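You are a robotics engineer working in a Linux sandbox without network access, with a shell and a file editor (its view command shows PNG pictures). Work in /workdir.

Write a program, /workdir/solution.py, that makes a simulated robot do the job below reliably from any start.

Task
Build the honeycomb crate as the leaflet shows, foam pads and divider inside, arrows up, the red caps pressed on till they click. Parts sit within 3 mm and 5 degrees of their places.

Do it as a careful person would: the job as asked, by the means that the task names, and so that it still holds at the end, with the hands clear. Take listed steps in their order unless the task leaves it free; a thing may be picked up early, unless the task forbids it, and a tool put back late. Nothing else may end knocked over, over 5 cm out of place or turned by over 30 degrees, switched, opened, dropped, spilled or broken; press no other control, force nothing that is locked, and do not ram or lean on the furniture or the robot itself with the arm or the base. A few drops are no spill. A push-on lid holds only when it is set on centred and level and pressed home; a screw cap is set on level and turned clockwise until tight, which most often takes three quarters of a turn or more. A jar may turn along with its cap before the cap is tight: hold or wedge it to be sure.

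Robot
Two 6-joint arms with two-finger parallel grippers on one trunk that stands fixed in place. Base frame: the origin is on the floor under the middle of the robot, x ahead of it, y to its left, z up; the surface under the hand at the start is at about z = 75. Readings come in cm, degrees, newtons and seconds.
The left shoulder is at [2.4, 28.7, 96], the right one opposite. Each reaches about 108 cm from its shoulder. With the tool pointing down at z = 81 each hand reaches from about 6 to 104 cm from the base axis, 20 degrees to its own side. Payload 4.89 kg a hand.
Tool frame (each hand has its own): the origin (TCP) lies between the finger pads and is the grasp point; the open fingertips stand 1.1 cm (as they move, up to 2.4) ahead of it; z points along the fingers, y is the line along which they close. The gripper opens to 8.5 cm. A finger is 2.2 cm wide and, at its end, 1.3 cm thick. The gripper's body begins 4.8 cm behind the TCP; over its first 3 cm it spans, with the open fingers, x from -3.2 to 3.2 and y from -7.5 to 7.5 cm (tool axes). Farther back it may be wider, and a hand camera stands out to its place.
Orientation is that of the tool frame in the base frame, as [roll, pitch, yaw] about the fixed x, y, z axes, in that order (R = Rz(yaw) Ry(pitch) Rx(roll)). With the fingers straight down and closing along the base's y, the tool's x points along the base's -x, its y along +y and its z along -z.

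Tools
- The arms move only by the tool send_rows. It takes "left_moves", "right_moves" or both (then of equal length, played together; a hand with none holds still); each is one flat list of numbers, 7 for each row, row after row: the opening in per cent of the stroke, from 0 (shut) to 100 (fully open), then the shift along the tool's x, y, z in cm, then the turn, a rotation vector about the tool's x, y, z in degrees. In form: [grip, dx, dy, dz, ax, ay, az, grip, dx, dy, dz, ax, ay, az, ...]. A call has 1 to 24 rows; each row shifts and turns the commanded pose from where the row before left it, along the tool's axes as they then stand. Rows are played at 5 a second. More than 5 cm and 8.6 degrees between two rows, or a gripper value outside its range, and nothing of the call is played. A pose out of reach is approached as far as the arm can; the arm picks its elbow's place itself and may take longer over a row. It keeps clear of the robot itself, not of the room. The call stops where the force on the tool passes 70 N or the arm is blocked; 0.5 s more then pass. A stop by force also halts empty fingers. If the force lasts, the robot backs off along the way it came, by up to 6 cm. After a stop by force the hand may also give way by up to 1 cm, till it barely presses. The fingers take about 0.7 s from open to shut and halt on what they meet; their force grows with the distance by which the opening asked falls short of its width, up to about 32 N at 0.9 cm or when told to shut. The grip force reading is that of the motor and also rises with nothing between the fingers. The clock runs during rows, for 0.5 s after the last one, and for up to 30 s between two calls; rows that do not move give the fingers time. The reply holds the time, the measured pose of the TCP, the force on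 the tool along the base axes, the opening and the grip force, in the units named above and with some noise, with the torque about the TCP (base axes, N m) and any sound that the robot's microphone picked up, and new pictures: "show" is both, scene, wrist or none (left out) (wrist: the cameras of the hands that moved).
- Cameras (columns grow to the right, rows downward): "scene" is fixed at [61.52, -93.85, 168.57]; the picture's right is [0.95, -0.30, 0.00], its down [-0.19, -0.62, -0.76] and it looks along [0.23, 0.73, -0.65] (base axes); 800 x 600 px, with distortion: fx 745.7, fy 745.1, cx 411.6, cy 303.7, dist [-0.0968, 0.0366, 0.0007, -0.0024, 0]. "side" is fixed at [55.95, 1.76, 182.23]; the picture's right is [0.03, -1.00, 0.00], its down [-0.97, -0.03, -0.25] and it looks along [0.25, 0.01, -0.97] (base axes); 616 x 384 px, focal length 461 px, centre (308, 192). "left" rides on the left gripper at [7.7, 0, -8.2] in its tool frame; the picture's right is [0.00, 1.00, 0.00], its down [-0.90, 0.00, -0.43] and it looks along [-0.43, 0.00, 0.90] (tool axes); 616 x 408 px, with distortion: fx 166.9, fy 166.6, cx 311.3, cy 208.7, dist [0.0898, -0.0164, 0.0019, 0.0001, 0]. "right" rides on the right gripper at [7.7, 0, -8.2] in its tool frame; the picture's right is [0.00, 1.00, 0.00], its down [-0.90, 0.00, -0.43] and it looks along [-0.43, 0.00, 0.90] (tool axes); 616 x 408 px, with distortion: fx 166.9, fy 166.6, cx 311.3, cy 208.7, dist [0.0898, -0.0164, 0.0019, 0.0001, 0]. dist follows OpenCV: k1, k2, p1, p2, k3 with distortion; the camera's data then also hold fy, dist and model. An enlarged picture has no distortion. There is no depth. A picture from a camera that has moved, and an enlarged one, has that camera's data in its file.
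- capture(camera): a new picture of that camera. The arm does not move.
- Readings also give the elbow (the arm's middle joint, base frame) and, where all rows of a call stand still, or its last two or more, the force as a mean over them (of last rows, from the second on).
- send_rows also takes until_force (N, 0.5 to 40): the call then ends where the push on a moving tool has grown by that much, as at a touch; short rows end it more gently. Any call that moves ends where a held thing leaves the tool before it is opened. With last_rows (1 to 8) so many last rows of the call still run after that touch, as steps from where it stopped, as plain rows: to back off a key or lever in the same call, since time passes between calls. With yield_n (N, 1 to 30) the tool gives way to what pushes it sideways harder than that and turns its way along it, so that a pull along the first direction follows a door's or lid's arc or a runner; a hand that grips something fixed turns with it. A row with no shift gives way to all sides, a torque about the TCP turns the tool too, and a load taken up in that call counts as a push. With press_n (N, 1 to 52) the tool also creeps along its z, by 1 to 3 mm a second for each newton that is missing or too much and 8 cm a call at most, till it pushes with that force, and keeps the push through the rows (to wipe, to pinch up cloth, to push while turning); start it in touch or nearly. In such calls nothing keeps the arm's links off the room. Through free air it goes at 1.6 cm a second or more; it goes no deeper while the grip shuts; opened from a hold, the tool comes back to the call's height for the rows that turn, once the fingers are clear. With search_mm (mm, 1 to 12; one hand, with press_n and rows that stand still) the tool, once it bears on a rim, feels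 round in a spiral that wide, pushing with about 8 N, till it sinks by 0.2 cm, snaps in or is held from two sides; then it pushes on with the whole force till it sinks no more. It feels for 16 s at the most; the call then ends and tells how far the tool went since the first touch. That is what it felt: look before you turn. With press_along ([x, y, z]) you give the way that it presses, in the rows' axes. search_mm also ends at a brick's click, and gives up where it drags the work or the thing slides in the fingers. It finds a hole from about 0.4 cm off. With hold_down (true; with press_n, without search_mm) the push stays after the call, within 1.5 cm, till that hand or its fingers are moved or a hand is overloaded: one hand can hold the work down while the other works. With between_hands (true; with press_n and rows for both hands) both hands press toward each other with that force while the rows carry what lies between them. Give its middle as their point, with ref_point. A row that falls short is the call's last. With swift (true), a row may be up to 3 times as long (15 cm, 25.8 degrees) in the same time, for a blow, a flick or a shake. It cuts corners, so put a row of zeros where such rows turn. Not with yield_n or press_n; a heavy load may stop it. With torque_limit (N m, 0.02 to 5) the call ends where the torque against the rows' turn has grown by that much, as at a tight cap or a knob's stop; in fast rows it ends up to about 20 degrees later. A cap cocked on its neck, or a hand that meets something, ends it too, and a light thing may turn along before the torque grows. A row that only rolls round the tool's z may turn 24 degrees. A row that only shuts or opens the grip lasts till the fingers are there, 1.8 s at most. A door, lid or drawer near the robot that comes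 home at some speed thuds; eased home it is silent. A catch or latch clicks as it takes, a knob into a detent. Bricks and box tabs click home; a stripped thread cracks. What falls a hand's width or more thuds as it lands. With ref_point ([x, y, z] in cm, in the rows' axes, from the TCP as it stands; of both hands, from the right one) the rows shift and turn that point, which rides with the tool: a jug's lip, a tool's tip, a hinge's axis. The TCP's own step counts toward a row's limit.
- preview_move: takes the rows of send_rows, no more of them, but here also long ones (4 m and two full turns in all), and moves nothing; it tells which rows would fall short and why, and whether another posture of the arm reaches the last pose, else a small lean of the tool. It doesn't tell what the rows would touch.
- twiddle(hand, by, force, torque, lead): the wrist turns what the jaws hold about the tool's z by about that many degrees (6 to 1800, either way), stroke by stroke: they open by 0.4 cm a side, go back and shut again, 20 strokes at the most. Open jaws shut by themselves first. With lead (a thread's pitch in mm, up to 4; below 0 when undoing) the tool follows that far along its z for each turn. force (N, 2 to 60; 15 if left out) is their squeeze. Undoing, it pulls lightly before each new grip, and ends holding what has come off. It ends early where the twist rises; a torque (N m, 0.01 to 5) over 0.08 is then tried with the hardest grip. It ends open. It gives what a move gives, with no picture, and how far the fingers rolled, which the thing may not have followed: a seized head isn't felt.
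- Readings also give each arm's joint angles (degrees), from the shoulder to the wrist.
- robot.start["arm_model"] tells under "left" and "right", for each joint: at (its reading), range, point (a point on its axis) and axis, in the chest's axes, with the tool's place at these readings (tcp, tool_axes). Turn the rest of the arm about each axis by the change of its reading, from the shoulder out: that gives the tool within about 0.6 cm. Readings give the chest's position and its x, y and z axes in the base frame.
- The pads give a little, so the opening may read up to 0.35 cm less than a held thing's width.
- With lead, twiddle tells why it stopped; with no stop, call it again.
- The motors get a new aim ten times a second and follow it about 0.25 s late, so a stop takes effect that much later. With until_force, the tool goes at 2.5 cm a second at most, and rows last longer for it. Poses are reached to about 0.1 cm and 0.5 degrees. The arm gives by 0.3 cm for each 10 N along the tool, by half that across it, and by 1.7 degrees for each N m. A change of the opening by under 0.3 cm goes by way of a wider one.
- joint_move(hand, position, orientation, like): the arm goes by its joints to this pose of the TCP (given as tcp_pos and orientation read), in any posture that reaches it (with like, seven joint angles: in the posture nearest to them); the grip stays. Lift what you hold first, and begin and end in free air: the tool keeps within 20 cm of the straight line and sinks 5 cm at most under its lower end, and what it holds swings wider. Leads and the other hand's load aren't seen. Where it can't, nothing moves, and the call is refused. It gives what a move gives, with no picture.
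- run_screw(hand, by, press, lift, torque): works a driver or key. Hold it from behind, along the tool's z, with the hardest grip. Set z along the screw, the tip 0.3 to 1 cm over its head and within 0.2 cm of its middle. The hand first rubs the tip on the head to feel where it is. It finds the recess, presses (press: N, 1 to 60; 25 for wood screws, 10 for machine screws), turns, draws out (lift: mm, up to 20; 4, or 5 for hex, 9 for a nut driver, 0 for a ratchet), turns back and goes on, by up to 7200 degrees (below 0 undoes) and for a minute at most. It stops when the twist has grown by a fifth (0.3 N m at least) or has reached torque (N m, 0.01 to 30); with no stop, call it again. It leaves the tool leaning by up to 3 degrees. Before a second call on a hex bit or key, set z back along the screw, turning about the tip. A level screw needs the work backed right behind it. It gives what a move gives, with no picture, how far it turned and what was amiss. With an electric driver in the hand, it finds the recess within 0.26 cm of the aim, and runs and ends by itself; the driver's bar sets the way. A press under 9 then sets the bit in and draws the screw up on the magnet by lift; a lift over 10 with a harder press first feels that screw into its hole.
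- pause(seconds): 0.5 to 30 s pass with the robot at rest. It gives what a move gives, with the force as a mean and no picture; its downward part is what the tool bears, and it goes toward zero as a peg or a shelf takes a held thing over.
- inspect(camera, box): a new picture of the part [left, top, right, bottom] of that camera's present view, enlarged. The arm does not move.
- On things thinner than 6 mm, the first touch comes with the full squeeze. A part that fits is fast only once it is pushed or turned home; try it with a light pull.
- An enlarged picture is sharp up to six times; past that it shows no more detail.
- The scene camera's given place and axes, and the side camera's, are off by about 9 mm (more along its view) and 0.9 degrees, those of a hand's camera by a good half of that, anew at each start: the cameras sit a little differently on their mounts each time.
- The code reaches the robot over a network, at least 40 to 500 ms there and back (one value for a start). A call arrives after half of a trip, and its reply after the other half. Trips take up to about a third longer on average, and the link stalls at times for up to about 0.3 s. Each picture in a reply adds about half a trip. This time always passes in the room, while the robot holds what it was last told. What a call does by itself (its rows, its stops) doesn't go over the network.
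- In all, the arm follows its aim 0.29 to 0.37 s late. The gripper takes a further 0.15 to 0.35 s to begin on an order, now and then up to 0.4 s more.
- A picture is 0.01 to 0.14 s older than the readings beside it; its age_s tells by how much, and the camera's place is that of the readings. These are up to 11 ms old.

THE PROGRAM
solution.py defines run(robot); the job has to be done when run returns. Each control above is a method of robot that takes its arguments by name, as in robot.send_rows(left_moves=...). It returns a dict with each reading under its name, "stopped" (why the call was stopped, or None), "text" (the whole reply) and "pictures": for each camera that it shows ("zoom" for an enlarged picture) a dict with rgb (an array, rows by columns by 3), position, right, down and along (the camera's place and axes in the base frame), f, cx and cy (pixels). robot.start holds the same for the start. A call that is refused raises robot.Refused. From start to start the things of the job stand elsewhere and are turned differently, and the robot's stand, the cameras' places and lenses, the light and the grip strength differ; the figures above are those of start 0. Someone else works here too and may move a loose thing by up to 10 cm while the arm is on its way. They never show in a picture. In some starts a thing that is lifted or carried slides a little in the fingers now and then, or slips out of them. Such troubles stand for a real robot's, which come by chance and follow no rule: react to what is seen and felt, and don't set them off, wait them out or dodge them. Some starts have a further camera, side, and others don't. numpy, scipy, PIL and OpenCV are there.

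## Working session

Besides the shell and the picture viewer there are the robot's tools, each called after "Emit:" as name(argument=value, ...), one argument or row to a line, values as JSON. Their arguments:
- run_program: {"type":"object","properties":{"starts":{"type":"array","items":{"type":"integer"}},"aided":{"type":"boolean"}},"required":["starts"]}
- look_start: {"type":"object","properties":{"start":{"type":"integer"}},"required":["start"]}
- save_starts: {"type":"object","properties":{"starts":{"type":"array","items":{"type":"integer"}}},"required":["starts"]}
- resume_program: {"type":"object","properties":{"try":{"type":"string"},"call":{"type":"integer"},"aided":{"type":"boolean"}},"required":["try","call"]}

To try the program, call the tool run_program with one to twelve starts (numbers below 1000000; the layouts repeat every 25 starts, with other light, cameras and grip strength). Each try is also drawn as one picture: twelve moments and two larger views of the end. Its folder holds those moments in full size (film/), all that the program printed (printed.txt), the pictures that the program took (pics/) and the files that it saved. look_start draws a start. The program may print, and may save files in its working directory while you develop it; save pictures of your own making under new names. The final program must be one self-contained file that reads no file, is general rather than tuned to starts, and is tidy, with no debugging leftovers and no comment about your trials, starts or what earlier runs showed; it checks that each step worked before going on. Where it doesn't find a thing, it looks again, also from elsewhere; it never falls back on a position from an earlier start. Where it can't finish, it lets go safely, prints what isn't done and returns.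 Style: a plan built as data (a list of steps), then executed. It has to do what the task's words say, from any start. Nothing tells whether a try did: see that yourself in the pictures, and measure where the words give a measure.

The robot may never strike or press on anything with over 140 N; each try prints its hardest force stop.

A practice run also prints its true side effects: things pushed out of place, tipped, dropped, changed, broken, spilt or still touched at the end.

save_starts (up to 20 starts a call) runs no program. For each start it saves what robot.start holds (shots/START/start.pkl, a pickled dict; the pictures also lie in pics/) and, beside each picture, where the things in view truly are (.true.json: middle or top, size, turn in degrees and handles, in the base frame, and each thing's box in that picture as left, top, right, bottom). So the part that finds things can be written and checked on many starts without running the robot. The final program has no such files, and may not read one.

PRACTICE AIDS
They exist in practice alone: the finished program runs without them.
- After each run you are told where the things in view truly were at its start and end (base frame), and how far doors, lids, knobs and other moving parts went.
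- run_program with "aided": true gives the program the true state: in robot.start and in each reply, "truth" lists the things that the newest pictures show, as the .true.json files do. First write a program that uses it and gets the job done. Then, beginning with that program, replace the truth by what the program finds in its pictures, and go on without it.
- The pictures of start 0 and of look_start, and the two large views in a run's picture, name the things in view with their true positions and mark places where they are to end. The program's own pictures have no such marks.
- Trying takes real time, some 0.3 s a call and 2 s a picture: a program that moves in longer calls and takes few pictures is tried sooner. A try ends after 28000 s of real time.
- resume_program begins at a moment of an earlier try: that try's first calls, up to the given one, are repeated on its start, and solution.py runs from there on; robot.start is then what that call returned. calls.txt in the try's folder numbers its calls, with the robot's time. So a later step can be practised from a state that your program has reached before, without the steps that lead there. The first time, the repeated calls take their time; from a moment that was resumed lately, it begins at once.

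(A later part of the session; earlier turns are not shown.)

Emit:
run_program(
  starts=[0,1,2,3,4,5],
  aided=true,
)

```text
start 0: the program ran to its end; ended at 623 s after 426 calls; force stops 0; side effects: none; picture: runs/011_start0/film.png
truly, at the start (base frame, cm): corner post middle [90.5, -16.0, 82.1], turned -90.0 degrees; corner post middle [90.5, -20.0, 82.1], turned 0.0 degrees; corner post middle [89.5, -25.0, 82.1], turned 90.0 degrees; corner post middle [89.5, -31.0, 82.1], turned 180.0 degrees; short wall middle [66.4, -24.5, 80.8], turned -90.0 degrees; short wall middle [69.7, -24.5, 80.8], turned -90.0 degrees; white divider middle [73.0, -24.5, 80.0], turned -90.0 degrees; long wall middle [76.3, -24.5, 80.8], turned -90.0 degrees; long wall middle [79.6, -24.5, 80.8], turned -90.0 degrees; foam pad middle [89.0, 31.0, 76.0], turned -90.0 degrees; foam pad middle [97.9, 31.8, 76.0], turned -91.0 degrees; crate lid middle [75.2, 37.7, 77.2], turned -89.0 degrees; corner cap middle [91.2, 17.8, 75.9], turned -25.0 degrees; corner cap middle [91.8, 8.1, 75.9], turned -12.0 degrees; corner cap middle [91.0, 1.1, 75.9], turned 27.0 degrees; corner cap middle [93.0, -4.8, 75.9], turned 6.0 degrees
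truly, at the end (base frame, cm): corner post middle [68.5, 14.0, 86.6], turned -90.0 degrees; corner post middle [68.6, -5.9, 86.6], turned 0.0 degrees; corner post middle [81.9, -5.9, 86.6], turned 89.0 degrees; corner post middle [82.7, 26.6, 76.5], turned -177.0 degrees; short wall middle [75.2, -6.4, 85.3], turned -179.0 degrees; short wall middle [78.5, 17.2, 81.4], turned -131.0 degrees; long wall middle [68.0, 4.1, 85.3], turned -90.0 degrees; crate lid middle [75.2, 4.0, 92.5], turned -90.0 degrees; corner cap middle [68.0, 14.5, 92.7], turned -35.0 degrees; corner cap middle [82.3, 14.5, 92.7], turned -12.0 degrees; corner cap middle [68.0, -6.5, 92.7], turned 20.0 degrees; corner cap middle [82.4, -6.4, 92.7], turned 0.0 degrees; quarter pad middle [67.5, -51.0, 76.5], turned -90.0 degrees; quarter pad middle [76.1, -50.6, 76.5], turned -92.0 degrees; crate base middle [75.2, 4.1, 79.2], turned -90.0 degrees; quarter pad middle [84.7, -51.4, 76.5], turned -88.0 degrees
e tool got
 in [0.31 0.   4.23] [ 2.7 -1.1  1.8] [-0.05 -0.08  0.04]
   # 295 stopped in row 1 (right hand): the force on the tool changed by as much as was asked; the commanded pose now lies on the row's line, as far along as the tool got
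 home [ 0.33 -0.02  4.25] [3.1 0.6 2.1] [-0.03 -0.19  0.04]
short wall 4 width 1.01 [ 0.04  0.01 -0.04] [ 0.7 -0.8  0.6] [ 0.02 -0.04 -0.02]
CHK up short wall 443.3 w 1.01 (array([-0.09,  0.  , -0.02]), 1)
CHK there short wall 453.5 w 1.01 (array([-0.01,  0.1 , -0.01]), 1)
 corner [-0.29  0.03  9.95] [0.2 0.2 0.3] [-0.02  0.03  0.  ]
 side [ 0.15 -0.02  9.85] [ 0.4 -0.2 -0.3] [-0.01 -0.01  0.02]
 both [0.1  0.12 9.04] [ 0.  -0.7  0.1] [-0.08 -0.01 -0.02]
 level [-0.13 -0.04  8.43] [1.  0.  0.6] [ 0.02 -0.01 -0.04]
 in [-0.14 -0.11  6.02] [ 0.1 -0.5 -0.3] [ 0.02 -0.03  0.05]
 in [-0.04 -0.01  3.13] [-0.3  0.2  2.1] [0.02 0.   0.03]
   # 323 stopped in row 1 (right hand): the force on the tool changed by as much as was asked; the commanded pose now lies on the row's line, as far along as the tool got
 in [-0.   -0.03  3.14] [-0.7  1.   1.7] [0.01 0.01 0.01]
   # 324 stopped in row 1 (right hand): the force on the tool changed by as much as was asked; the commanded pose now lies on the row's line, as far along as the tool got
 home [-0.04 -0.04  3.13] [ 0.4 -0.8  2.2] [ 0.   -0.03 -0.02]
lid 3.99 [ 0.5 -0.3  0.5] [0.03 0.01 0.02]
CHK there crate lid 497.4 w 3.99 (array([-0.11, -0.03, -0.01]), 0)
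 in [-0.09  0.11  2.18] [ 0.5 -0.4  4.1] [ 0.43  0.28 -0.04]
   # 342 stopped in row 1 (left hand): the force on the tool changed by as much as was asked; the commanded pose now lies on the row's line, as far along as the tool got
 home [-0.02  0.02  1.42] [ 0.3 -0.9  3. ] [-0.11 -0.05 -0.03]
cap 2.75 [1.1 0.4 0.1] [ 0.    0.01 -0.05]
CHK there corner cap 528.4 w 2.75 (array([-0.05,  0.13, -0.01]), 0)
   # 362 heard: snap
 press [-0.    0.05  0.08] [1.9 0.8 6.1] [ 0.1  -0.11 -0.01]
cap 2.74 [ 0.9 -0.3  0.2] [0.   0.03 0.03]
CHK there corner cap 558.7 w 2.74 (array([-0.18,  0.03,  0.01]), 1)
   # 383 heard: snap
 press [ 0.13 -0.05  0.06] [0.3 1.7 8. ] [ 0.07 -0.06  0.  ]
cap 2.76 [-0.2  0.1  0.6] [ 0.01 -0.04  0.01]
CHK there corner cap 588.8 w 2.76 (array([-0.07, -0.04, -0.  ]), 0)
   # 404 heard: snap
 press [0.03 0.11 0.08] [-0.8 -0.2  8. ] [0.   0.02 0.  ]
cap 2.75 [-0.1  0.6  0. ] [0.03 0.01 0.02]
CHK there corner cap 615.4 w 2.75 (array([-0.02,  0.  , -0.03]), 0)
 press [-0.1   0.02 -0.01] [-0.8  0.3  6. ] [-0.02  0.    0.  ]

start 1: the program ran to its end; ended at 515 s after 414 calls; force stops 0; side effects: none; picture: runs/011_start1/film.png
truly, at the start (base frame, cm): corner post middle [90.5, -16.0, 82.1], turned -90.0 degrees; corner post middle [90.5, -20.0, 82.1], turned 0.0 degrees; corner post middle [89.5, -25.0, 82.1], turned 90.0 degrees; corner post middle [89.5, -31.0, 82.1], turned 180.0 degrees; short wall middle [66.4, -24.5, 80.8], turned -90.0 degrees; short wall middle [69.7, -24.5, 80.8], turned -90.0 degrees; white divider middle [73.0, -24.5, 80.0], turned -90.0 degrees; long wall middle [76.3, -24.5, 80.8], turned -90.0 degrees; long wall middle [79.6, -24.5, 80.8], turned -90.0 degrees; foam pad middle [86.3, 30.6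, 76.0], turned -86.0 degrees; foam pad middle [95.5, 36.4, 76.0], turned -96.0 degrees; crate lid middle [71.5, 33.5, 77.2], turned -92.0 degrees; corner cap middle [89.2, 17.2, 75.9], turned 23.0 degrees; corner cap middle [92.6, 7.7, 75.9], turned -3.0 degrees; corner cap middle [95.2, 0.3, 75.9], turned 7.0 degrees; corner cap middle [91.9, -7.3, 75.9], turned -17.0 degrees
truly, at the end (base frame, cm): corner post middle [68.5, 13.9, 86.6], turned -90.0 degrees; corner post middle [68.5, -6.0, 86.6], turned 0.0 degrees; corner post middle [81.9, -6.0, 86.6], turned 90.0 degrees; corner post middle [81.8, 14.0, 86.6], turned -180.0 degrees; short wall middle [75.2, -6.5, 85.3], turned -180.0 degrees; long wall middle [68.0, 4.0, 85.3], turned -90.0 degrees; long wall middle [82.4, 4.0, 85.3], turned -90.0 degrees; crate lid middle [75.2, 3.9, 92.5], turned -90.0 degrees; corner cap middle [68.0, 14.5, 92.7], turned 14.0 degrees; corner cap middle [82.4, 14.5, 92.7], turned -3.0 degrees; corner cap middle [82.5, -6.5, 92.7], turned 1.0 degrees; corner cap middle [68.0, -6.6, 92.7], turned -24.0 degrees; quarter pad middle [67.5, -51.0, 76.5], turned -90.0 degrees; quarter pad middle [76.1, -50.6, 76.5], turned -92.0 degrees; crate base middle [75.2, 4.0, 79.2], turned -90.0 degrees; quarter pad middle [84.7, -51.4, 76.5], turned -88.0 degrees
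5  0.03  8.45] [ 0.3 -0.6  0.5] [-0.01  0.02  0.02]
 in [0.03 0.06 6.06] [-0.2  0.  -0.2] [-0.02 -0.02 -0.04]
 in [0.02 0.04 3.05] [0.2 0.3 0.6] [0.01 0.01 0.  ]
 in [ 0.1  -0.03  1.33] [-1.3  1.6  6.6] [-0.05 -0.01 -0.02]
   # 288 stopped in row 1 (right hand): the force on the tool changed by as much as was asked; the commanded pose now lies on the row's line, as far along as the tool got
 home [ 0.1  -0.08  1.33] [-1.8  0.5  2.1] [0.03 0.09 0.07]
short wall 4 width 1.02 [-0.04  0.04  0.05] [-0.8  0.1  0.3] [-0.02  0.01  0.01]
CHK up short wall 369.4 w 1.02 (array([ 0.05,  0.01, -0.02]), 0)
CHK there short wall 378.0 w 1.02 (array([ 0.04, -0.01, -0.04]), 0)
 corner [-0.29 -0.03  9.98] [ 0.   0.6 -0.2] [-0.02  0.   -0.01]
 side [0.07 0.03 9.87] [-0.1 -0.2 -0.4] [-0.01 -0.02  0.  ]
 both [ 0.11 -0.01  8.96] [-0.2  0.6  0.2] [-0.01  0.02 -0.03]
 level [-0.08 -0.    8.55] [ 0.8 -0.3  0. ] [-0.01 -0.01 -0.03]
 in [0.15 0.02 6.03] [0.9 0.4 0.8] [-0.03  0.01  0.  ]
 in [-0.06  0.01  3.24] [-0.2 -0.8  3.8] [ 0.04 -0.01  0.01]
   # 314 stopped in row 1 (right hand): the force on the tool changed by as much as was asked; the commanded pose now lies on the row's line, as far along as the tool got
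 in [-0.01  0.01  3.24] [-0.1  0.3  1.1] [0.05 0.01 0.03]
   # 315 stopped in row 1 (right hand): the force on the tool changed by as much as was asked; the commanded pose now lies on the row's line, as far along as the tool got
 home [-0.05  0.01  3.24] [0.7 0.  1.6] [ 0.03  0.02 -0.01]
lid 4.0 [0.1 0.3 0.3] [0.03 0.01 0.02]
CHK there crate lid 414.3 w 4.0 (array([-0.2 , -0.06,  0.03]), 0)
 in [-0.05  0.06  2.18] [-0.4 -1.   3.4] [ 0.32 -0.01  0.02]
 home [ 0.09 -0.09 -0.  ] [0.4 2.1 8.5] [-0.19  0.14 -0.19]
cap 2.76 [0.4 0.2 0.4] [-0.04  0.05  0.  ]
CHK there corner cap 438.8 w 2.76 (array([0.05, 0.  , 0.03]), 0)
   # 351 heard: snap
 press [ 0.05 -0.03  0.06] [-1.6 -0.1  6.1] [-0.05  0.05  0.03]
cap 2.75 [-1.   0.4  0.2] [ 0.   -0.03 -0.02]
CHK there corner cap 462.3 w 2.75 (array([-0.1 ,  0.01, -0.05]), 0)
   # 371 heard: snap
 press [0.04 0.02 0.08] [-1.2 -0.6  7.9] [-0.09  0.03 -0.02]
cap 2.78 [-0.6 -0.4 -1. ] [ 0.    0.   -0.03]
CHK there corner cap 485.6 w 2.78 (array([0.01, 0.02, 0.  ]), 0)
   # 391 heard: snap
 press [-0.07 -0.03  0.09] [-1.  0.  9.] [-0.02 -0.05  0.01]
cap 2.79 [ 0.  -0.1  1.7] [-0.04  0.    0.03]
CHK there corner cap 508.7 w 2.79 (array([-0.06, -0.04,  0.  ]), 1)
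   # 411 heard: snap
 press [-0.03 -0.1   0.08] [0.2 1.1 7.3] [-0.03 -0.03 -0.01]

start 2: the program ran to its end; ended at 532 s after 397 calls; force stops 5, the hardest at 282 N; side effects: kd short0 on the floor; picture: runs/011_start2/film.png
truly, at the start (base frame, cm): corner post middle [90.5, -16.0, 82.1], turned -90.0 degrees; corner post middle [90.5, -20.0, 82.1], turned 0.0 degrees; corner post middle [89.5, -25.0, 82.1], turned 90.0 degrees; corner post middle [89.5, -31.0, 82.1], turned 180.0 degrees; short wall middle [66.4, -24.5, 80.8], turned -90.0 degrees; short wall middle [69.7, -24.5, 80.8], turned -90.0 degrees; white divider middle [73.0, -24.5, 80.0], turned -90.0 degrees; long wall middle [76.3, -24.5, 80.8], turned -90.0 degrees; long wall middle [79.6, -24.5, 80.8], turned -90.0 degrees; foam pad middle [88.8, 35.3, 76.0], turned -92.0 degrees; foam pad middle [97.1, 30.4, 76.0], turned -87.0 degrees; crate lid middle [74.6, 37.6, 77.2], turned -87.0 degrees; corner cap middle [96.3, 13.4, 75.9], turned -24.0 degrees; corner cap middle [96.1, 2.3, 75.9], turned -12.0 degrees; corner cap middle [89.5, 3.1, 75.9], turned -7.0 degrees; corner cap middle [91.1, -8.4, 75.9], turned 17.0 degrees
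truly, at the end (base frame, cm): corner post middle [68.6, 14.0, 87.6], turned -91.0 degrees; corner post middle [68.5, -5.8, 86.8], turned 0.0 degrees; corner post middle [81.8, -5.9, 86.8], turned 90.0 degrees; corner post middle [81.9, 14.0, 87.6], turned 179.0 degrees; short wall middle [30.6, -25.0, 0.5], turned -91.0 degrees; white divider middle [75.2, 4.4, 85.1], turned -90.0 degrees; long wall middle [68.0, 4.2, 85.8], turned -90.0 degrees; long wall middle [82.4, 4.1, 85.8], turned -90.0 degrees; foam pad middle [78.6, 4.0, 81.8], turned -91.0 degrees; foam pad middle [71.5, 4.4, 81.9], turned -91.0 degrees; crate lid middle [75.1, 3.7, 93.1], turned -90.0 degrees; corner cap middle [68.0, 14.3, 93.8], turned -35.0 degrees; corner cap middle [82.3, -6.8, 92.9], turned -20.0 degrees; corner cap middle [82.5, 14.2, 93.8], turned -4.0 degrees; corner cap middle [68.0, -6.7, 92.9], turned -2.0 degrees; quarter pad middle [67.5, -51.0, 76.5], turned -90.0 degrees
 on the tool changed by as much as was asked; the commanded pose now lies on the row's line, as far along as the tool got
 home [-0.05 -0.05 10.17] [-0.3 -0.1  1.5] [ 0.03 -0.15 -0.01]
lid 4.0 [-0.7 -0.6  1.2] [ 0.16 -0.14  0.01]
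CHK there crate lid 422.1 w 4.0 (array([-0.08,  0.04, -0.02]), 0)
 in [-0.04  0.08  1.97] [ 1.3  0.3 -0.2] [-0.02  0.    0.  ]
   # 317 stopped in row 1 (left hand): the force on the tool changed by as much as was asked; the commanded pose now lies on the row's line, as far along as the tool got
 home [0.07 0.01 0.56] [-1.   0.9  0.8] [-0.14 -0.02 -0.07]
   # 321 left hand out of reach, approached as far as the arm can: row 4 (row 4: joint 3 at its end (1 is at the shoulder); short by 2.0 cm and 0.0 degrees)
   # 323 stopped in row 2 (left hand): the force on the tool passed its limit at 282 N (the readings are from after the stop); the commanded pose is now the measured one
   # 324 left hand out of reach, approached as far as the arm can: row 1 (row 1: joint 3 at its end (1 is at the shoulder); short by 2.1 cm and 0.0 degrees)
cap 2.82 [-0.1  0.   0.2] [ 0.02 -0.04  0.03]
CHK there corner cap 450.5 w 2.76 (array([0.07, 0.01, 0.04]), 8)
 press [ 0.23 -0.1   0.14] [-2.8 -0.5  8.8] [-0.08  0.16 -0.01]
cap 2.78 [ 0.2  0.  -0.2] [ 0.02 -0.01 -0.03]
   # 351 stopped in row 15 (left hand): the force on the tool passed its limit at 85 N (the readings are from after the stop); the commanded pose is now the measured one
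CHK there corner cap 475.8 w 2.78 (array([ 0.68, -0.22, -0.17]), 16)
   # 357 stopped in row 1 (left hand): the force on the tool changed by as much as was asked; the commanded pose now lies on the row's line, as far along as the tool got
 press [-0.   -0.14  0.45] [ 1.9 -1.7  1. ] [-0.05 -0.04 -0.01]
cap 2.77 [ 0.4 -0.1 -0.3] [-0.03  0.01  0.01]
CHK there corner cap 502.2 w 2.77 (array([ 0.  , -0.08,  0.05]), 0)
   # 377 heard: snap
   # 377 stopped in row 1 (left hand): the force on the tool changed by as much as was asked; the commanded pose now lies on the row's line, as far along as the tool got
 press [ 0.02 -0.05  1.01] [0.1 0.2 0.3] [ 0.02 -0.04 -0.02]
cap 2.73 [ 0.5 -0.1 -0.8] [-0.01  0.02  0.01]
CHK there corner cap 525.2 w 2.73 (array([ 0.05,  0.05, -0.01]), 1)
   # 394 heard: snap
   # 394 stopped in row 1 (left hand): the force on the tool changed by as much as was asked; the commanded pose now lies on the row's line, as far along as the tool got
 press [ 0.12 -0.04  1.08] [-0.5 -0.7  0.5] [ 0.   -0.01  0.02]

start 3: the program ran to its end; ended at 520 s after 432 calls; force stops 0; side effects: none; picture: runs/011_start3/film.png
truly, at the start (base frame, cm): corner post middle [90.5, -16.0, 82.1], turned -90.0 degrees; corner post middle [90.5, -20.0, 82.1], turned 0.0 degrees; corner post middle [89.5, -25.0, 82.1], turned 90.0 degrees; corner post middle [89.5, -31.0, 82.1], turned 180.0 degrees; short wall middle [66.4, -24.5, 80.8], turned -90.0 degrees; short wall middle [69.7, -24.5, 80.8], turned -90.0 degrees; white divider middle [73.0, -24.5, 80.0], turned -90.0 degrees; long wall middle [76.3, -24.5, 80.8], turned -90.0 degrees; long wall middle [79.6, -24.5, 80.8], turned -90.0 degrees; foam pad middle [87.2, 35.3, 76.0],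 turned -78.0 degrees; foam pad middle [97.1, 36.6, 76.0], turned -93.0 degrees; crate lid middle [72.3, 37.4, 77.2], turned -90.0 degrees; corner cap middle [90.4, 15.6, 75.9], turned -29.0 degrees; corner cap middle [95.2, 7.3, 75.9], turned 7.0 degrees; corner cap middle [90.1, 8.5, 75.9], turned -20.0 degrees; corner cap middle [92.3, -1.1, 75.9], turned 2.0 degrees
truly, at the end (base frame, cm): corner post middle [68.6, 13.9, 86.6], turned -90.0 degrees; corner post middle [68.5, -6.0, 86.6], turned 0.0 degrees; corner post middle [81.9, -5.9, 86.6], turned 88.0 degrees; corner post middle [82.0, 14.0, 86.6], turned -180.0 degrees; short wall middle [75.2, -6.5, 85.3], turned -180.0 degrees; long wall middle [68.0, 4.0, 85.3], turned -90.0 degrees; crate lid middle [75.3, 4.0, 92.5], turned -90.0 degrees; corner cap middle [82.4, -6.5, 92.7], turned -43.0 degrees; corner cap middle [68.0, -6.5, 92.7], turned -10.0 degrees; corner cap middle [82.5, 14.5, 92.7], turned -21.0 degrees; corner cap middle [68.1, 14.5, 92.7], turned 5.0 degrees; quarter pad middle [67.5, -51.0, 76.5], turned -90.0 degrees; quarter pad middle [76.1, -50.6, 76.5], turned -92.0 degrees; crate base middle [75.2, 4.0, 79.2], turned -90.0 degrees; quarter pad middle [84.7, -51.4, 76.5], turned -88.0 degrees
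1   1.26] [0.  0.1 2.3] [-0.03  0.06  0.01]
   # 298 stopped in row 1 (right hand): the force on the tool changed by as much as was asked; the commanded pose now lies on the row's line, as far along as the tool got
 home [ 0.14 -0.09  1.26] [-0.7  0.1  1.2] [-0.02  0.01  0.03]
short wall 4 width 0.99 [ 0.03  0.01 -0.03] [-0.1  0.3 -0.1] [ 0.01  0.   -0.01]
CHK up short wall 372.0 w 0.99 (array([0.  , 0.01, 0.07]), 0)
CHK there short wall 377.8 w 0.99 (array([-0.02,  0.06,  0.06]), 0)
 corner [-0.24  0.03  9.93] [0.8 0.5 0.9] [ 0.01  0.02 -0.02]
 side [0.08 0.07 9.97] [-0.3  0.6  0.2] [-0.03  0.02 -0.01]
 both [ 0.12 -0.05  8.88] [-0.4 -0.1  0.3] [0.   0.02 0.03]
 level [-0.13 -0.04  8.47] [-0.5  0.3 -0.4] [ 0.   -0.01  0.  ]
 in [ 0.09 -0.18  6.05] [ 0.2  0.7 -0.3] [ 0.02  0.01 -0.01]
 in [-0.06  0.01  3.17] [-0.5 -0.4  1.5] [ 0.03 -0.03 -0.02]
   # 326 stopped in row 1 (right hand): the force on the tool changed by as much as was asked; the commanded pose now lies on the row's line, as far along as the tool got
 in [-0.04  0.03  3.17] [-0.1 -0.2  1.2] [0.02 0.   0.  ]
   # 327 stopped in row 1 (right hand): the force on the tool changed by as much as was asked; the commanded pose now lies on the row's line, as far along as the tool got
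 home [-0.02  0.03  3.17] [-0.5  0.3  1. ] [ 0.04 -0.01 -0.02]
lid 4.01 [ 0.2 -0.4 -0.8] [ 0.    0.03 -0.02]
CHK there crate lid 415.1 w 4.01 (array([-0.  , -0.05, -0.05]), 0)
 in [-0.13  0.03  1.95] [-0.1 -0.3 -0.5] [-0.01 -0.01 -0.03]
 home [0.12 0.02 0.04] [-1.   1.1  7.2] [ 0.01  0.13 -0.04]
cap 2.77 [0.3 0.9 0. ] [-0.03 -0.03  0.01]
CHK there corner cap 438.9 w 2.77 (array([0.02, 0.03, 0.01]), 0)
   # 363 heard: snap
 press [0.01 0.05 0.09] [ 0.2 -1.   4.8] [-0.02  0.01  0.  ]
cap 2.77 [0.3 0.6 0.1] [-0.02 -0.04  0.02]
CHK there corner cap 465.6 w 2.77 (array([ 0.04,  0.05, -0.2 ]), 0)
   # 386 heard: snap
   # 386 stopped in row 1 (left hand): the force on the tool changed by as much as was asked; the commanded pose now lies on the row's line, as far along as the tool got
 press [-0.04  0.02  0.33] [ 0.4 -0.5  1.2] [-0.04 -0.07  0.  ]
cap 2.79 [ 0.4 -0.9  0. ] [-0.01 -0.02 -0.04]
CHK there corner cap 490.7 w 2.79 (array([-0.  , -0.07,  0.05]), 0)
   # 408 heard: snap
 press [0.09 0.01 0.08] [-1.2 -0.1  6.3] [0.02 0.02 0.01]
cap 2.8 [-0.4 -0.2 -0.2] [ 0.03 -0.01 -0.03]
CHK there corner cap 513.3 w 2.8 (array([ 0.01, -0.02, -0.01]), 0)
   # 429 heard: snap
 press [ 0.07 -0.04  0.08] [-0.7 -1.   8.3] [-0.06  0.03 -0.01]

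start 4: the program ran to its end; ended at 495 s after 415 calls; force stops 0; side effects: none; picture: runs/011_start4/film.png
truly, at the start (base frame, cm): corner post middle [90.5, -16.0, 82.1], turned -90.0 degrees; corner post middle [90.5, -20.0, 82.1], turned 0.0 degrees; corner post middle [89.5, -25.0, 82.1], turned 90.0 degrees; corner post middle [89.5, -31.0, 82.1], turned 180.0 degrees; short wall middle [66.4, -24.5, 80.8], turned -90.0 degrees; short wall middle [69.7, -24.5, 80.8], turned -90.0 degrees; white divider middle [73.0, -24.5, 80.0], turned -90.0 degrees; long wall middle [76.3, -24.5, 80.8], turned -90.0 degrees; long wall middle [79.6, -24.5, 80.8], turned -90.0 degrees; foam pad middle [89.7, 31.7, 76.0], turned -89.0 degrees; foam pad middle [97.5, 35.0, 76.0], turned -85.0 degrees; crate lid middle [75.1, 38.0, 77.2], turned -93.0 degrees; corner cap middle [96.1, 3.9, 75.9], turned 6.0 degrees; corner cap middle [91.1, 14.7, 75.9], turned -3.0 degrees; corner cap middle [90.2, 8.5, 75.9], turned -9.0 degrees; corner cap middle [89.6, -8.5, 75.9], turned -4.0 degrees
truly, at the end (base frame, cm): corner post middle [90.5, -16.1, 82.1], turned -89.0 degrees; corner post middle [68.5, -5.9, 86.6], turned 0.0 degrees; corner post middle [81.9, -6.0, 86.6], turned 90.0 degrees; corner post middle [81.9, 14.0, 86.6], turned -180.0 degrees; short wall middle [75.2, -6.5, 85.3], turned 180.0 degrees; short wall middle [75.2, 14.5, 85.3], turned 180.0 degrees; long wall middle [68.0, 4.1, 85.3], turned -90.0 degrees; foam pad middle [104.2, 37.8, 76.0], turned -86.0 degrees; crate lid middle [75.2, 4.0, 92.5], turned -90.0 degrees; corner cap middle [82.5, -6.5, 92.7], turned -2.0 degrees; corner cap middle [67.9, 14.4, 92.7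], turned -12.0 degrees; corner cap middle [82.5, 14.5, 92.7], turned -10.0 degrees; corner cap middle [68.0, -6.5, 92.7], turned -10.0 degrees; quarter pad middle [67.5, -51.0, 76.5], turned -90.0 degrees; quarter pad middle [76.1, -50.6, 76.5], turned -92.0 degrees; crate base middle [75.3, 4.0, 79.2], turned -90.0 degrees
]
 in [0.18 0.02 1.28] [-0.3 -0.1  3. ] [-0.07  0.   -0.01]
   # 287 stopped in row 1 (right hand): the force on the tool changed by as much as was asked; the commanded pose now lies on the row's line, as far along as the tool got
 home [0.19 0.02 1.29] [-0.6  1.   1.9] [-0.07  0.07  0.02]
short wall 4 width 0.97 [ 0.02  0.02 -0.01] [ 0.2 -0.5  0.1] [-0.03  0.01  0.  ]
CHK up short wall 356.1 w 0.97 (array([-0.  ,  0.01,  0.06]), 0)
CHK there short wall 361.7 w 0.97 (array([-0.01,  0.02,  0.03]), 0)
 corner [-0.27 -0.04 10.01] [-0.4  0.2 -0.8] [-0.01 -0.03  0.  ]
 side [ 0.19 -0.06  9.93] [-0.4 -0.5  0.8] [ 0.01 -0.02 -0.03]
 both [0.09 0.09 8.9 ] [-0.4 -0.5 -0.4] [-0.02  0.01 -0.01]
 level [-0.04  0.01  8.52] [-0.8  0.  -1.3] [0.04 0.02 0.  ]
 in [0.01 0.01 6.18] [-0.5  0.3 -0.1] [-0.04  0.02 -0.02]
 in [-0.04  0.21  3.19] [-1.4 -1.5  4.1] [-0.05  0.03 -0.04]
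   # 315 stopped in row 1 (right hand): the force on the tool changed by as much as was asked; the commanded pose now lies on the row's line, as far along as the tool got
 in [-0.07  0.22  3.19] [-0.1 -0.3  1.2] [ 0.03  0.03 -0.03]
   # 316 stopped in row 1 (right hand): the force on the tool changed by as much as was asked; the commanded pose now lies on the row's line, as far along as the tool got
 home [-0.07  0.22  3.19] [-0.1 -0.9  2.1] [ 0.01 -0.01  0.  ]
lid 3.96 [-0.1  0.   1.6] [-0.18  0.19  0.02]
CHK there crate lid 394.9 w 3.96 (array([-0.03, -0.05,  0.05]), 0)
 in [-0.14 -0.09  2.12] [0.4 1.  4.3] [-0.38  0.32  0.06]
 home [-0.08  0.13  0.01] [-0.9 -0.1  7.6] [ 0.43  0.12 -0.03]
cap 2.78 [ 0.7  0.  -0.6] [ 0.04  0.01 -0.02]
CHK there corner cap 422.5 w 2.78 (array([ 0.02, -0.04, -0.04]), 0)
   # 355 heard: snap
   # 355 stopped in row 1 (left hand): the force on the tool changed by as much as was asked; the commanded pose now lies on the row's line, as far along as the tool got
 press [-0.02 -0.02  0.08] [0.5 1.2 2.3] [0.09 0.01 0.04]
cap 2.77 [ 0.2 -0.4 -0.2] [-0.02 -0.01  0.  ]
CHK there corner cap 443.3 w 2.77 (array([-0.07,  0.06,  0.01]), 1)
   # 372 heard: snap
 press [0.01 0.04 0.1 ] [-0.6  1.1  7.4] [ 0.08 -0.02 -0.02]
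cap 2.75 [-0.3 -0.4  0.3] [0.   0.02 0.02]
CHK there corner cap 466.7 w 2.75 (array([-0.03, -0.04,  0.  ]), 1)
 press [-0.07 -0.08 -0.04] [-1.1  0.3  5.2] [-0.05 -0.09 -0.01]
cap 2.74 [-0.7  0.5 -0.4] [-0.01 -0.04  0.  ]
CHK there corner cap 488.3 w 2.74 (array([ 0.01, -0.01,  0.02]), 1)
   # 412 heard: snap
 press [0.03 0.11 0.05] [1.9 0.4 5.6] [-0.01 -0.13 -0.05]

start 5: the program ran to its end; ended at 476 s after 378 calls; force stops 1, the hardest at 78 N; side effects: none; picture: runs/011_start5/film.png
truly, at the start (base frame, cm): corner post middle [90.5, -16.0, 82.1], turned -90.0 degrees; corner post middle [90.5, -20.0, 82.1], turned 0.0 degrees; corner post middle [89.5, -25.0, 82.1], turned 90.0 degrees; corner post middle [89.5, -31.0, 82.1], turned 180.0 degrees; short wall middle [66.4, -24.5, 80.8], turned -90.0 degrees; short wall middle [69.7, -24.5, 80.8], turned -90.0 degrees; white divider middle [73.0, -24.5, 80.0], turned -90.0 degrees; long wall middle [76.3, -24.5, 80.8], turned -90.0 degrees; long wall middle [79.6, -24.5, 80.8], turned -90.0 degrees; foam pad middle [88.9, 31.3, 76.0], turned -94.0 degrees; foam pad middle [100.7, 31.1, 76.0], turned -71.0 degrees; crate lid middle [73.5, 36.2, 77.2], turned -83.0 degrees; corner cap middle [92.2, 18.6, 75.9], turned 16.0 degrees; corner cap middle [93.2, 10.5, 75.9], turned 16.0 degrees; corner cap middle [89.7, 1.3, 75.9], turned 1.0 degrees; corner cap middle [92.7, -4.1, 75.9], turned 29.0 degrees
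truly, at the end (base frame, cm): corner post middle [68.5, 13.8, 86.6], turned -90.0 degrees; corner post middle [68.5, -6.0, 86.6], turned 0.0 degrees; corner post middle [81.8, -6.0, 86.6], turned 91.0 degrees; corner post middle [81.7, 13.8, 86.6], turned -180.0 degrees; short wall middle [78.4, -14.1, 79.4], turned -133.0 degrees; short wall middle [75.1, 14.4, 85.3], turned 180.0 degrees; white divider middle [75.1, 4.1, 84.5], turned -90.0 degrees; long wall middle [68.0, 3.9, 85.3], turned -90.0 degrees; long wall middle [82.3, 3.9, 85.3], turned -90.0 degrees; foam pad middle [71.6, 4.0, 81.3], turned -89.0 degrees; foam pad middle [100.7, 31.1, 76.0], turned -71.0 degrees; crate lid middle [75.1, 3.9, 92.5], turned -90.0 degrees; corner cap middle [88.0, 33.9, 75.9], turned 22.0 degrees; corner cap middle [93.0, 34.0, 75.9], turned 28.0 degrees; corner cap middle [88.0, 28.0, 75.9], turned 19.0 degrees; corner cap middle [94.7, -24.5, 76.4], turned -174.0 degrees
he arm can: row 1 (row 1: joint 3 at its end (1 is at the shoulder); short by 3.0 cm and 0.0 degrees)
cap 0.0 [ 0.1  0.  -0.8] [-0.02 -0.02 -0.01]
   # 346 left hand out of reach, approached as far as the arm can: row 1 (row 1: joint 3 at its end (1 is at the shoulder); short by 1.2 cm and 0.0 degrees)
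CHK there corner cap 443.1 w 0.0 (array([ 19.97,  13.65, -18.35]), 0)
 press [ 0.06 -0.03 -0.28] [-0.2 -0.7  0.4] [ 0.02 -0.02  0.02]
   # 356 left hand out of reach, approached as far as the arm can: row 15 (row 15: joint 3 at its end (1 is at the shoulder); short by 2.9 cm and 0.0 degrees)
   # 357 left hand out of reach, approached as far as the arm can: row 1 (row 1: joint 3 at its end (1 is at the shoulder); short by 3.5 cm and 3.0 degrees)
   # 358 left hand out of reach, approached as far as the arm can: row 1 (row 1: joint 3 at its end (1 is at the shoulder); short by 2.9 cm and 0.0 degrees)
   # 359 left hand out of reach, approached as far as the arm can: row 1 (row 1: joint 3 at its end (1 is at the shoulder); short by 3.1 cm and 0.0 degrees)
   # 360 left hand out of reach, approached as far as the arm can: row 1 (row 1: joint 3 at its end (1 is at the shoulder); short by 3.0 cm and 0.0 degrees)
   # 361 left hand out of reach, approached as far as the arm can: row 1 (row 1: joint 3 at its end (1 is at the shoulder); short by 3.0 cm and 0.0 degrees)
   # 363 left hand out of reach, approached as far as the arm can: row 1 (row 1: joint 3 at its end (1 is at the shoulder); short by 3.2 cm and 0.0 degrees)
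   # 364 left hand out of reach, approached as far as the arm can: row 1 (row 1: joint 3 at its end (1 is at the shoulder); short by 3.1 cm and 0.0 degrees)
   # 365 left hand out of reach, approached as far as the arm can: row 1 (row 1: joint 3 at its end (1 is at the shoulder); short by 3.0 cm and 0.0 degrees)
   # 366 left hand out of reach, approached as far as the arm can: row 1 (row 1: joint 3 at its end (1 is at the shoulder); short by 2.9 cm and 0.0 degrees)
   # 367 left hand out of reach, approached as far as the arm can: row 1 (row 1: joint 3 at its end (1 is at the shoulder); short by 3.0 cm and 0.0 degrees)
cap 0.0 [1.1 0.5 0.5] [ 0.02  0.03 -0.01]
   # 369 left hand out of reach, approached as far as the arm can: row 2 (row 2: joint 3 at its end (1 is at the shoulder); short by 2.4 cm and 0.0 degrees)
CHK there corner cap 469.3 w 0.0 (array([  5.79,  13.92, -18.34]), 0)
 press [ 0.11 -0.03 -0.26] [ 0.1  0.8 -0.2] [ 0.01 -0.03  0.01]
```

```bash
cd /workdir; for d in runs/011_*; do echo $d; grep -E "CHK|MOVED|#" $d/printed.txt | grep -v "changed by as much" | grep -v "heard: snap" | sed 's/array//g' | cut -c1-150 | python3 -c "
import sys,re
n=0
for l in sys.stdin:
    m=re.search(r'\(\(\[(.*)\]\), (\d+)\)',l)
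    if m:
        v=[float(x) for x in m.group(1).split(',')]
        if max(map(abs,v))<.13 and int(m.group(2))<2: n+=1; continue
    print('  ',l.rstrip())
print('   quiet',n)
"; done
```

```text
runs/011_start0
   CHK there corner post 171.2 w 3.08 (([ 0.05,  0.04, -2.17]), 18)
   MOVED corner post [ 89.45 -24.95  82.15] [ 0.05 -1.95  0.15] 185.6
   CHK up corner post 195.8 w 2.55 (([-0.2 , -1.87,  0.1 ]), 18)
   CHK there corner post 202.7 w 2.48 (([-0.16, -1.88,  0.13]), 18)
   CHK there short wall 411.5 w 1.01 (([-0.06, -0.  , -0.67]), 1)
   CHK there corner cap 528.4 w 2.75 (([-0.05,  0.13, -0.01]), 0)
   CHK there corner cap 558.7 w 2.74 (([-0.18,  0.03,  0.01]), 1)
   quiet 25
runs/011_start1
   CHK there foam pad 42.1 w 4.96 (([-0.13,  0.04,  0.03]), 0)
   CHK there corner post 218.8 w 3.08 (([ 0.02, -0.07, -0.06]), 2)
   CHK there crate lid 414.3 w 4.0 (([-0.2 , -0.06,  0.03]), 0)
   quiet 28
runs/011_start2
   CHK there foam pad 19.3 w 4.82 (([-0.17,  0.03, -0.18]), 0)
   MOVED corner cap [96.1  2.3 75.9] [-1.5  9.1  0. ] 87.5
   CHK staged corner cap 93.3 w 0.0 (([ 0.06,  5.9 , -0.55]), 0)
   CHK up long wall 256.2 w 0.97 (([0.16, 0.01, 0.02]), 0)
      # 250 heard: thud
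      # 250 stopped in row 10 (right hand): the held thing left the tool; the commanded pose is now the measured one
   CHK there short wall 336.9 w 0.0 (([ -7.21, -39.17, -14.65]), 22)
      # 273 stopped in row 2 (right hand): the force on the tool passed its limit at 94 N (the readings are from after the stop); the commanded pose is n
      # 274 stopped in row 2 (right hand): the force on the tool passed its limit at 96 N (the readings are from after the stop); the commanded pose is n
      # 275 stopped in row 2 (right hand): the force on the tool passed its limit at 94 N (the readings are from after the stop); the commanded pose is n
   CHK up short wall 374.3 w 1.22 (([ 0.83, -0.12, -0.7 ]), 5)
      # 280 heard: thud
   CHK there short wall 383.4 w 1.02 (([-0.18, -0.53, -0.7 ]), 1)
      # 321 left hand out of reach, approached as far as the arm can: row 4 (row 4: joint 3 at its end (1 is at the shoulder); short by 2.0 cm and 0.0 de
      # 323 stopped in row 2 (left hand): the force on the tool passed its limit at 282 N (the readings are from after the stop); the commanded pose is n
      # 324 left hand out of reach, approached as far as the arm can: row 1 (row 1: joint 3 at its end (1 is at the shoulder); short by 2.1 cm and 0.0 de
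   CHK there corner cap 450.5 w 2.76 (([0.07, 0.01, 0.04]), 8)
      # 351 stopped in row 15 (left hand): the force on the tool passed its limit at 85 N (the readings are from after the stop); the commanded pose is n
   CHK there corner cap 475.8 w 2.78 (([ 0.68, -0.22, -0.17]), 16)
   quiet 23
runs/011_start3
   CHK up foam pad 37.2 w 4.97 (([-0.15, -0.01,  0.04]), 0)
   CHK there foam pad 43.7 w 4.97 (([-0.15,  0.  , -0.02]), 0)
   MOVED corner cap [90.4 15.6 75.9] [-0.3 -7.1  0. ] 54.1
   CHK staged corner cap 60.0 w 0.0 (([  0.23, -11.07,  -0.36]), 0)
   CHK there corner post 141.2 w 3.07 (([ 0.02, -0.01, -0.29]), 2)
   CHK up corner post 209.2 w 3.1 (([-0.04, -0.17, -0.78]), 2)
   CHK there corner post 216.5 w 3.1 (([-0.02, -0.19, -0.59]), 1)
   CHK there long wall 306.1 w 1.01 (([-0.04, -0.03, -0.26]), 0)
   CHK there corner cap 465.6 w 2.77 (([ 0.04,  0.05, -0.2 ]), 0)
   quiet 23
runs/011_start4
   MOVED foam pad [97.5 35.  76. ] [6.7 2.8 0. ] 28.9
   CHK up foam pad 32.9 w 0.02 (([ 6.83,  2.74, -8.97]), 0)
   CHK there foam pad 38.5 w 0.02 (([ 7.44, -0.01, -0.94]), 0)
   CHK up corner post 178.4 w 3.13 (([ 0.04, -0.08, -0.46]), 2)
   CHK there corner post 185.1 w 3.09 (([ 0.04, -0.07, -0.47]), 2)
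      # 179 stopped in row 8 (right hand): the held thing left the tool; the commanded pose is now the measured one
   CHK there corner post 211.6 w 0.02 (([13.23,  0.16, -2.71]), 0)
   quiet 26
runs/011_start5
      # 11 stopped in row 7 (left hand): the held thing left the tool; the commanded pose is now the measured one
   CHK there foam pad 16.8 w 0.0 (([ 8.54, 23.36, -6.28]), 0)
   CHK staged corner cap 102.2 w 2.76 (([ 0.02, -0.17,  0.03]), 1)
   CHK there short wall 336.4 w 1.01 (([ 0.02,  0.04, -0.59]), 0)
      # 308 stopped in row 1 (left hand): the force on the tool passed its limit at 78 N (the readings are from after the stop); the commanded pose is no
      # 309 heard: thud
      # 312 left hand out of reach, approached as far as the arm can: row 2 (row 2: joint 3 at its end (1 is at the shoulder); short by 2.1 cm and 0.0 de
      # 313 left hand out of reach, approached as far as the arm can: row 1 (row 1: joint 3 at its end (1 is at the shoulder); short by 3.4 cm and 1.0 de
      # 314 left hand out of reach, approached as far as the arm can: row 1 (row 1: joint 3 at its end (1 is at the shoulder); short by 2.9 cm and 0.0 de
      # 315 left hand out of reach, approached as far as the arm can: row 1 (row 1: joint 3 at its end (1 is at the shoulder); short by 3.1 cm and 0.0 de
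      # 316 left hand out of reach, approached as far as the arm can: row 1 (row 1: joint 3 at its end (1 is at the shoulder); short by 3.0 cm and 0.0 de
      # 317 left hand out of reach, approached as far as the arm can: row 1 (row 1: joint 3 at its end (1 is at the shoulder); short by 2.9 cm and 0.0 de
      # 319 left hand out of reach, approached as far as the arm can: row 1 (row 1: joint 3 at its end (1 is at the shoulder); short by 3.1 cm and 0.0 de
      # 320 left hand out of reach, approached as far as the arm can: row 1 (row 1: joint 3 at its end (1 is at the shoulder); short by 3.1 cm and 0.0 de
      # 321 left hand out of reach, approached as far as the arm can: row 1 (row 1: joint 3 at its end (1 is at the shoulder); short by 3.0 cm and 0.0 de
      # 322 left hand out of reach, approached as far as the arm can: row 1 (row 1: joint 3 at its end (1 is at the shoulder); short by 2.9 cm and 0.0 de
      # 323 left hand out of reach, approached as far as the arm can: row 1 (row 1: joint 3 at its end (1 is at the shoulder); short by 3.5 cm and 0.0 de
      # 325 left hand out of reach, approached as far as the arm can: row 1 (row 1: joint 3 at its end (1 is at the shoulder); short by 2.2 cm and 0.0 de
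   CHK there corner cap 417.9 w 0.03 (([ 26.71, -17.99, -17.9 ]), 90)
      # 333 left hand out of reach, approached as far as the arm can: row 9 (row 9: joint 3 at its end (1 is at the shoulder); short by 2.0 cm and 0.0 de
      # 334 left hand out of reach, approached as far as the arm can: row 1 (row 1: joint 3 at its end (1 is at the shoulder); short by 3.0 cm and 1.0 de
      # 335 left hand out of reach, approached as far as the arm can: row 1 (row 1: joint 3 at its end (1 is at the shoulder); short by 2.5 cm and 0.0 de
      # 336 left hand out of reach, approached as far as the arm can: row 1 (row 1: joint 3 at its end (1 is at the shoulder); short by 3.0 cm and 0.0 de
      # 337 left hand out of reach, approached as far as the arm can: row 1 (row 1: joint 3 at its end (1 is at the shoulder); short by 2.8 cm and 0.0 de
      # 338 left hand out of reach, approached as far as the arm can: row 1 (row 1: joint 3 at its end (1 is at the shoulder); short by 3.1 cm and 0.0 de
      # 340 left hand out of reach, approached as far as the arm can: row 1 (row 1: joint 3 at its end (1 is at the shoulder); short by 3.0 cm and 0.0 de
      # 341 left hand out of reach, approached as far as the arm can: row 1 (row 1: joint 3 at its end (1 is at the shoulder); short by 3.2 cm and 0.0 de
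      # 342 left hand out of reach, approached as far as the arm can: row 1 (row 1: joint 3 at its end (1 is at the shoulder); short by 3.1 cm and 0.0 de
      # 343 left hand out of reach, approached as far as the arm can: row 1 (row 1: joint 3 at its end (1 is at the shoulder); short by 3.0 cm and 0.0 de
      # 344 left hand out of reach, approached as far as the arm can: row 1 (row 1: joint 3 at its end (1 is at the shoulder); short by 3.0 cm and 0.0 de
      # 346 left hand out of reach, approached as far as the arm can: row 1 (row 1: joint 3 at its end (1 is at the shoulder); short by 1.2 cm and 0.0 de
   CHK there corner cap 443.1 w 0.0 (([ 19.97,  13.65, -18.35]), 0)
      # 356 left hand out of reach, approached as far as the arm can: row 15 (row 15: joint 3 at its end (1 is at the shoulder); short by 2.9 cm and 0.0
      # 357 left hand out of reach, approached as far as the arm can: row 1 (row 1: joint 3 at its end (1 is at the shoulder); short by 3.5 cm and 3.0 de
      # 358 left hand out of reach, approached as far as the arm can: row 1 (row 1: joint 3 at its end (1 is at the shoulder); short by 2.9 cm and 0.0 de
      # 359 left hand out of reach, approached as far as the arm can: row 1 (row 1: joint 3 at its end (1 is at the shoulder); short by 3.1 cm and 0.0 de
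      # 360 left hand out of reach, approached as far as the arm can: row 1 (row 1: joint 3 at its end (1 is at the shoulder); short by 3.0 cm and 0.0 de
      # 361 left hand out of reach, approached as far as the arm can: row 1 (row 1: joint 3 at its end (1 is at the shoulder); short by 3.0 cm and 0.0 de
      # 363 left hand out of reach, approached as far as the arm can: row 1 (row 1: joint 3 at its end (1 is at the shoulder); short by 3.2 cm and 0.0 de
      # 364 left hand out of reach, approached as far as the arm can: row 1 (row 1: joint 3 at its end (1 is at the shoulder); short by 3.1 cm and 0.0 de
      # 365 left hand out of reach, approached as far as the arm can: row 1 (row 1: joint 3 at its end (1 is at the shoulder); short by 3.0 cm and 0.0 de
      # 366 left hand out of reach, approached as far as the arm can: row 1 (row 1: joint 3 at its end (1 is at the shoulder); short by 2.9 cm and 0.0 de
      # 367 left hand out of reach, approached as far as the arm can: row 1 (row 1: joint 3 at its end (1 is at the shoulder); short by 3.0 cm and 0.0 de
      # 369 left hand out of reach, approached as far as the arm can: row 2 (row 2: joint 3 at its end (1 is at the shoulder); short by 2.4 cm and 0.0 de
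   CHK there corner cap 469.3 w 0.0 (([  5.79,  13.92, -18.34]), 0)
   quiet 25
```

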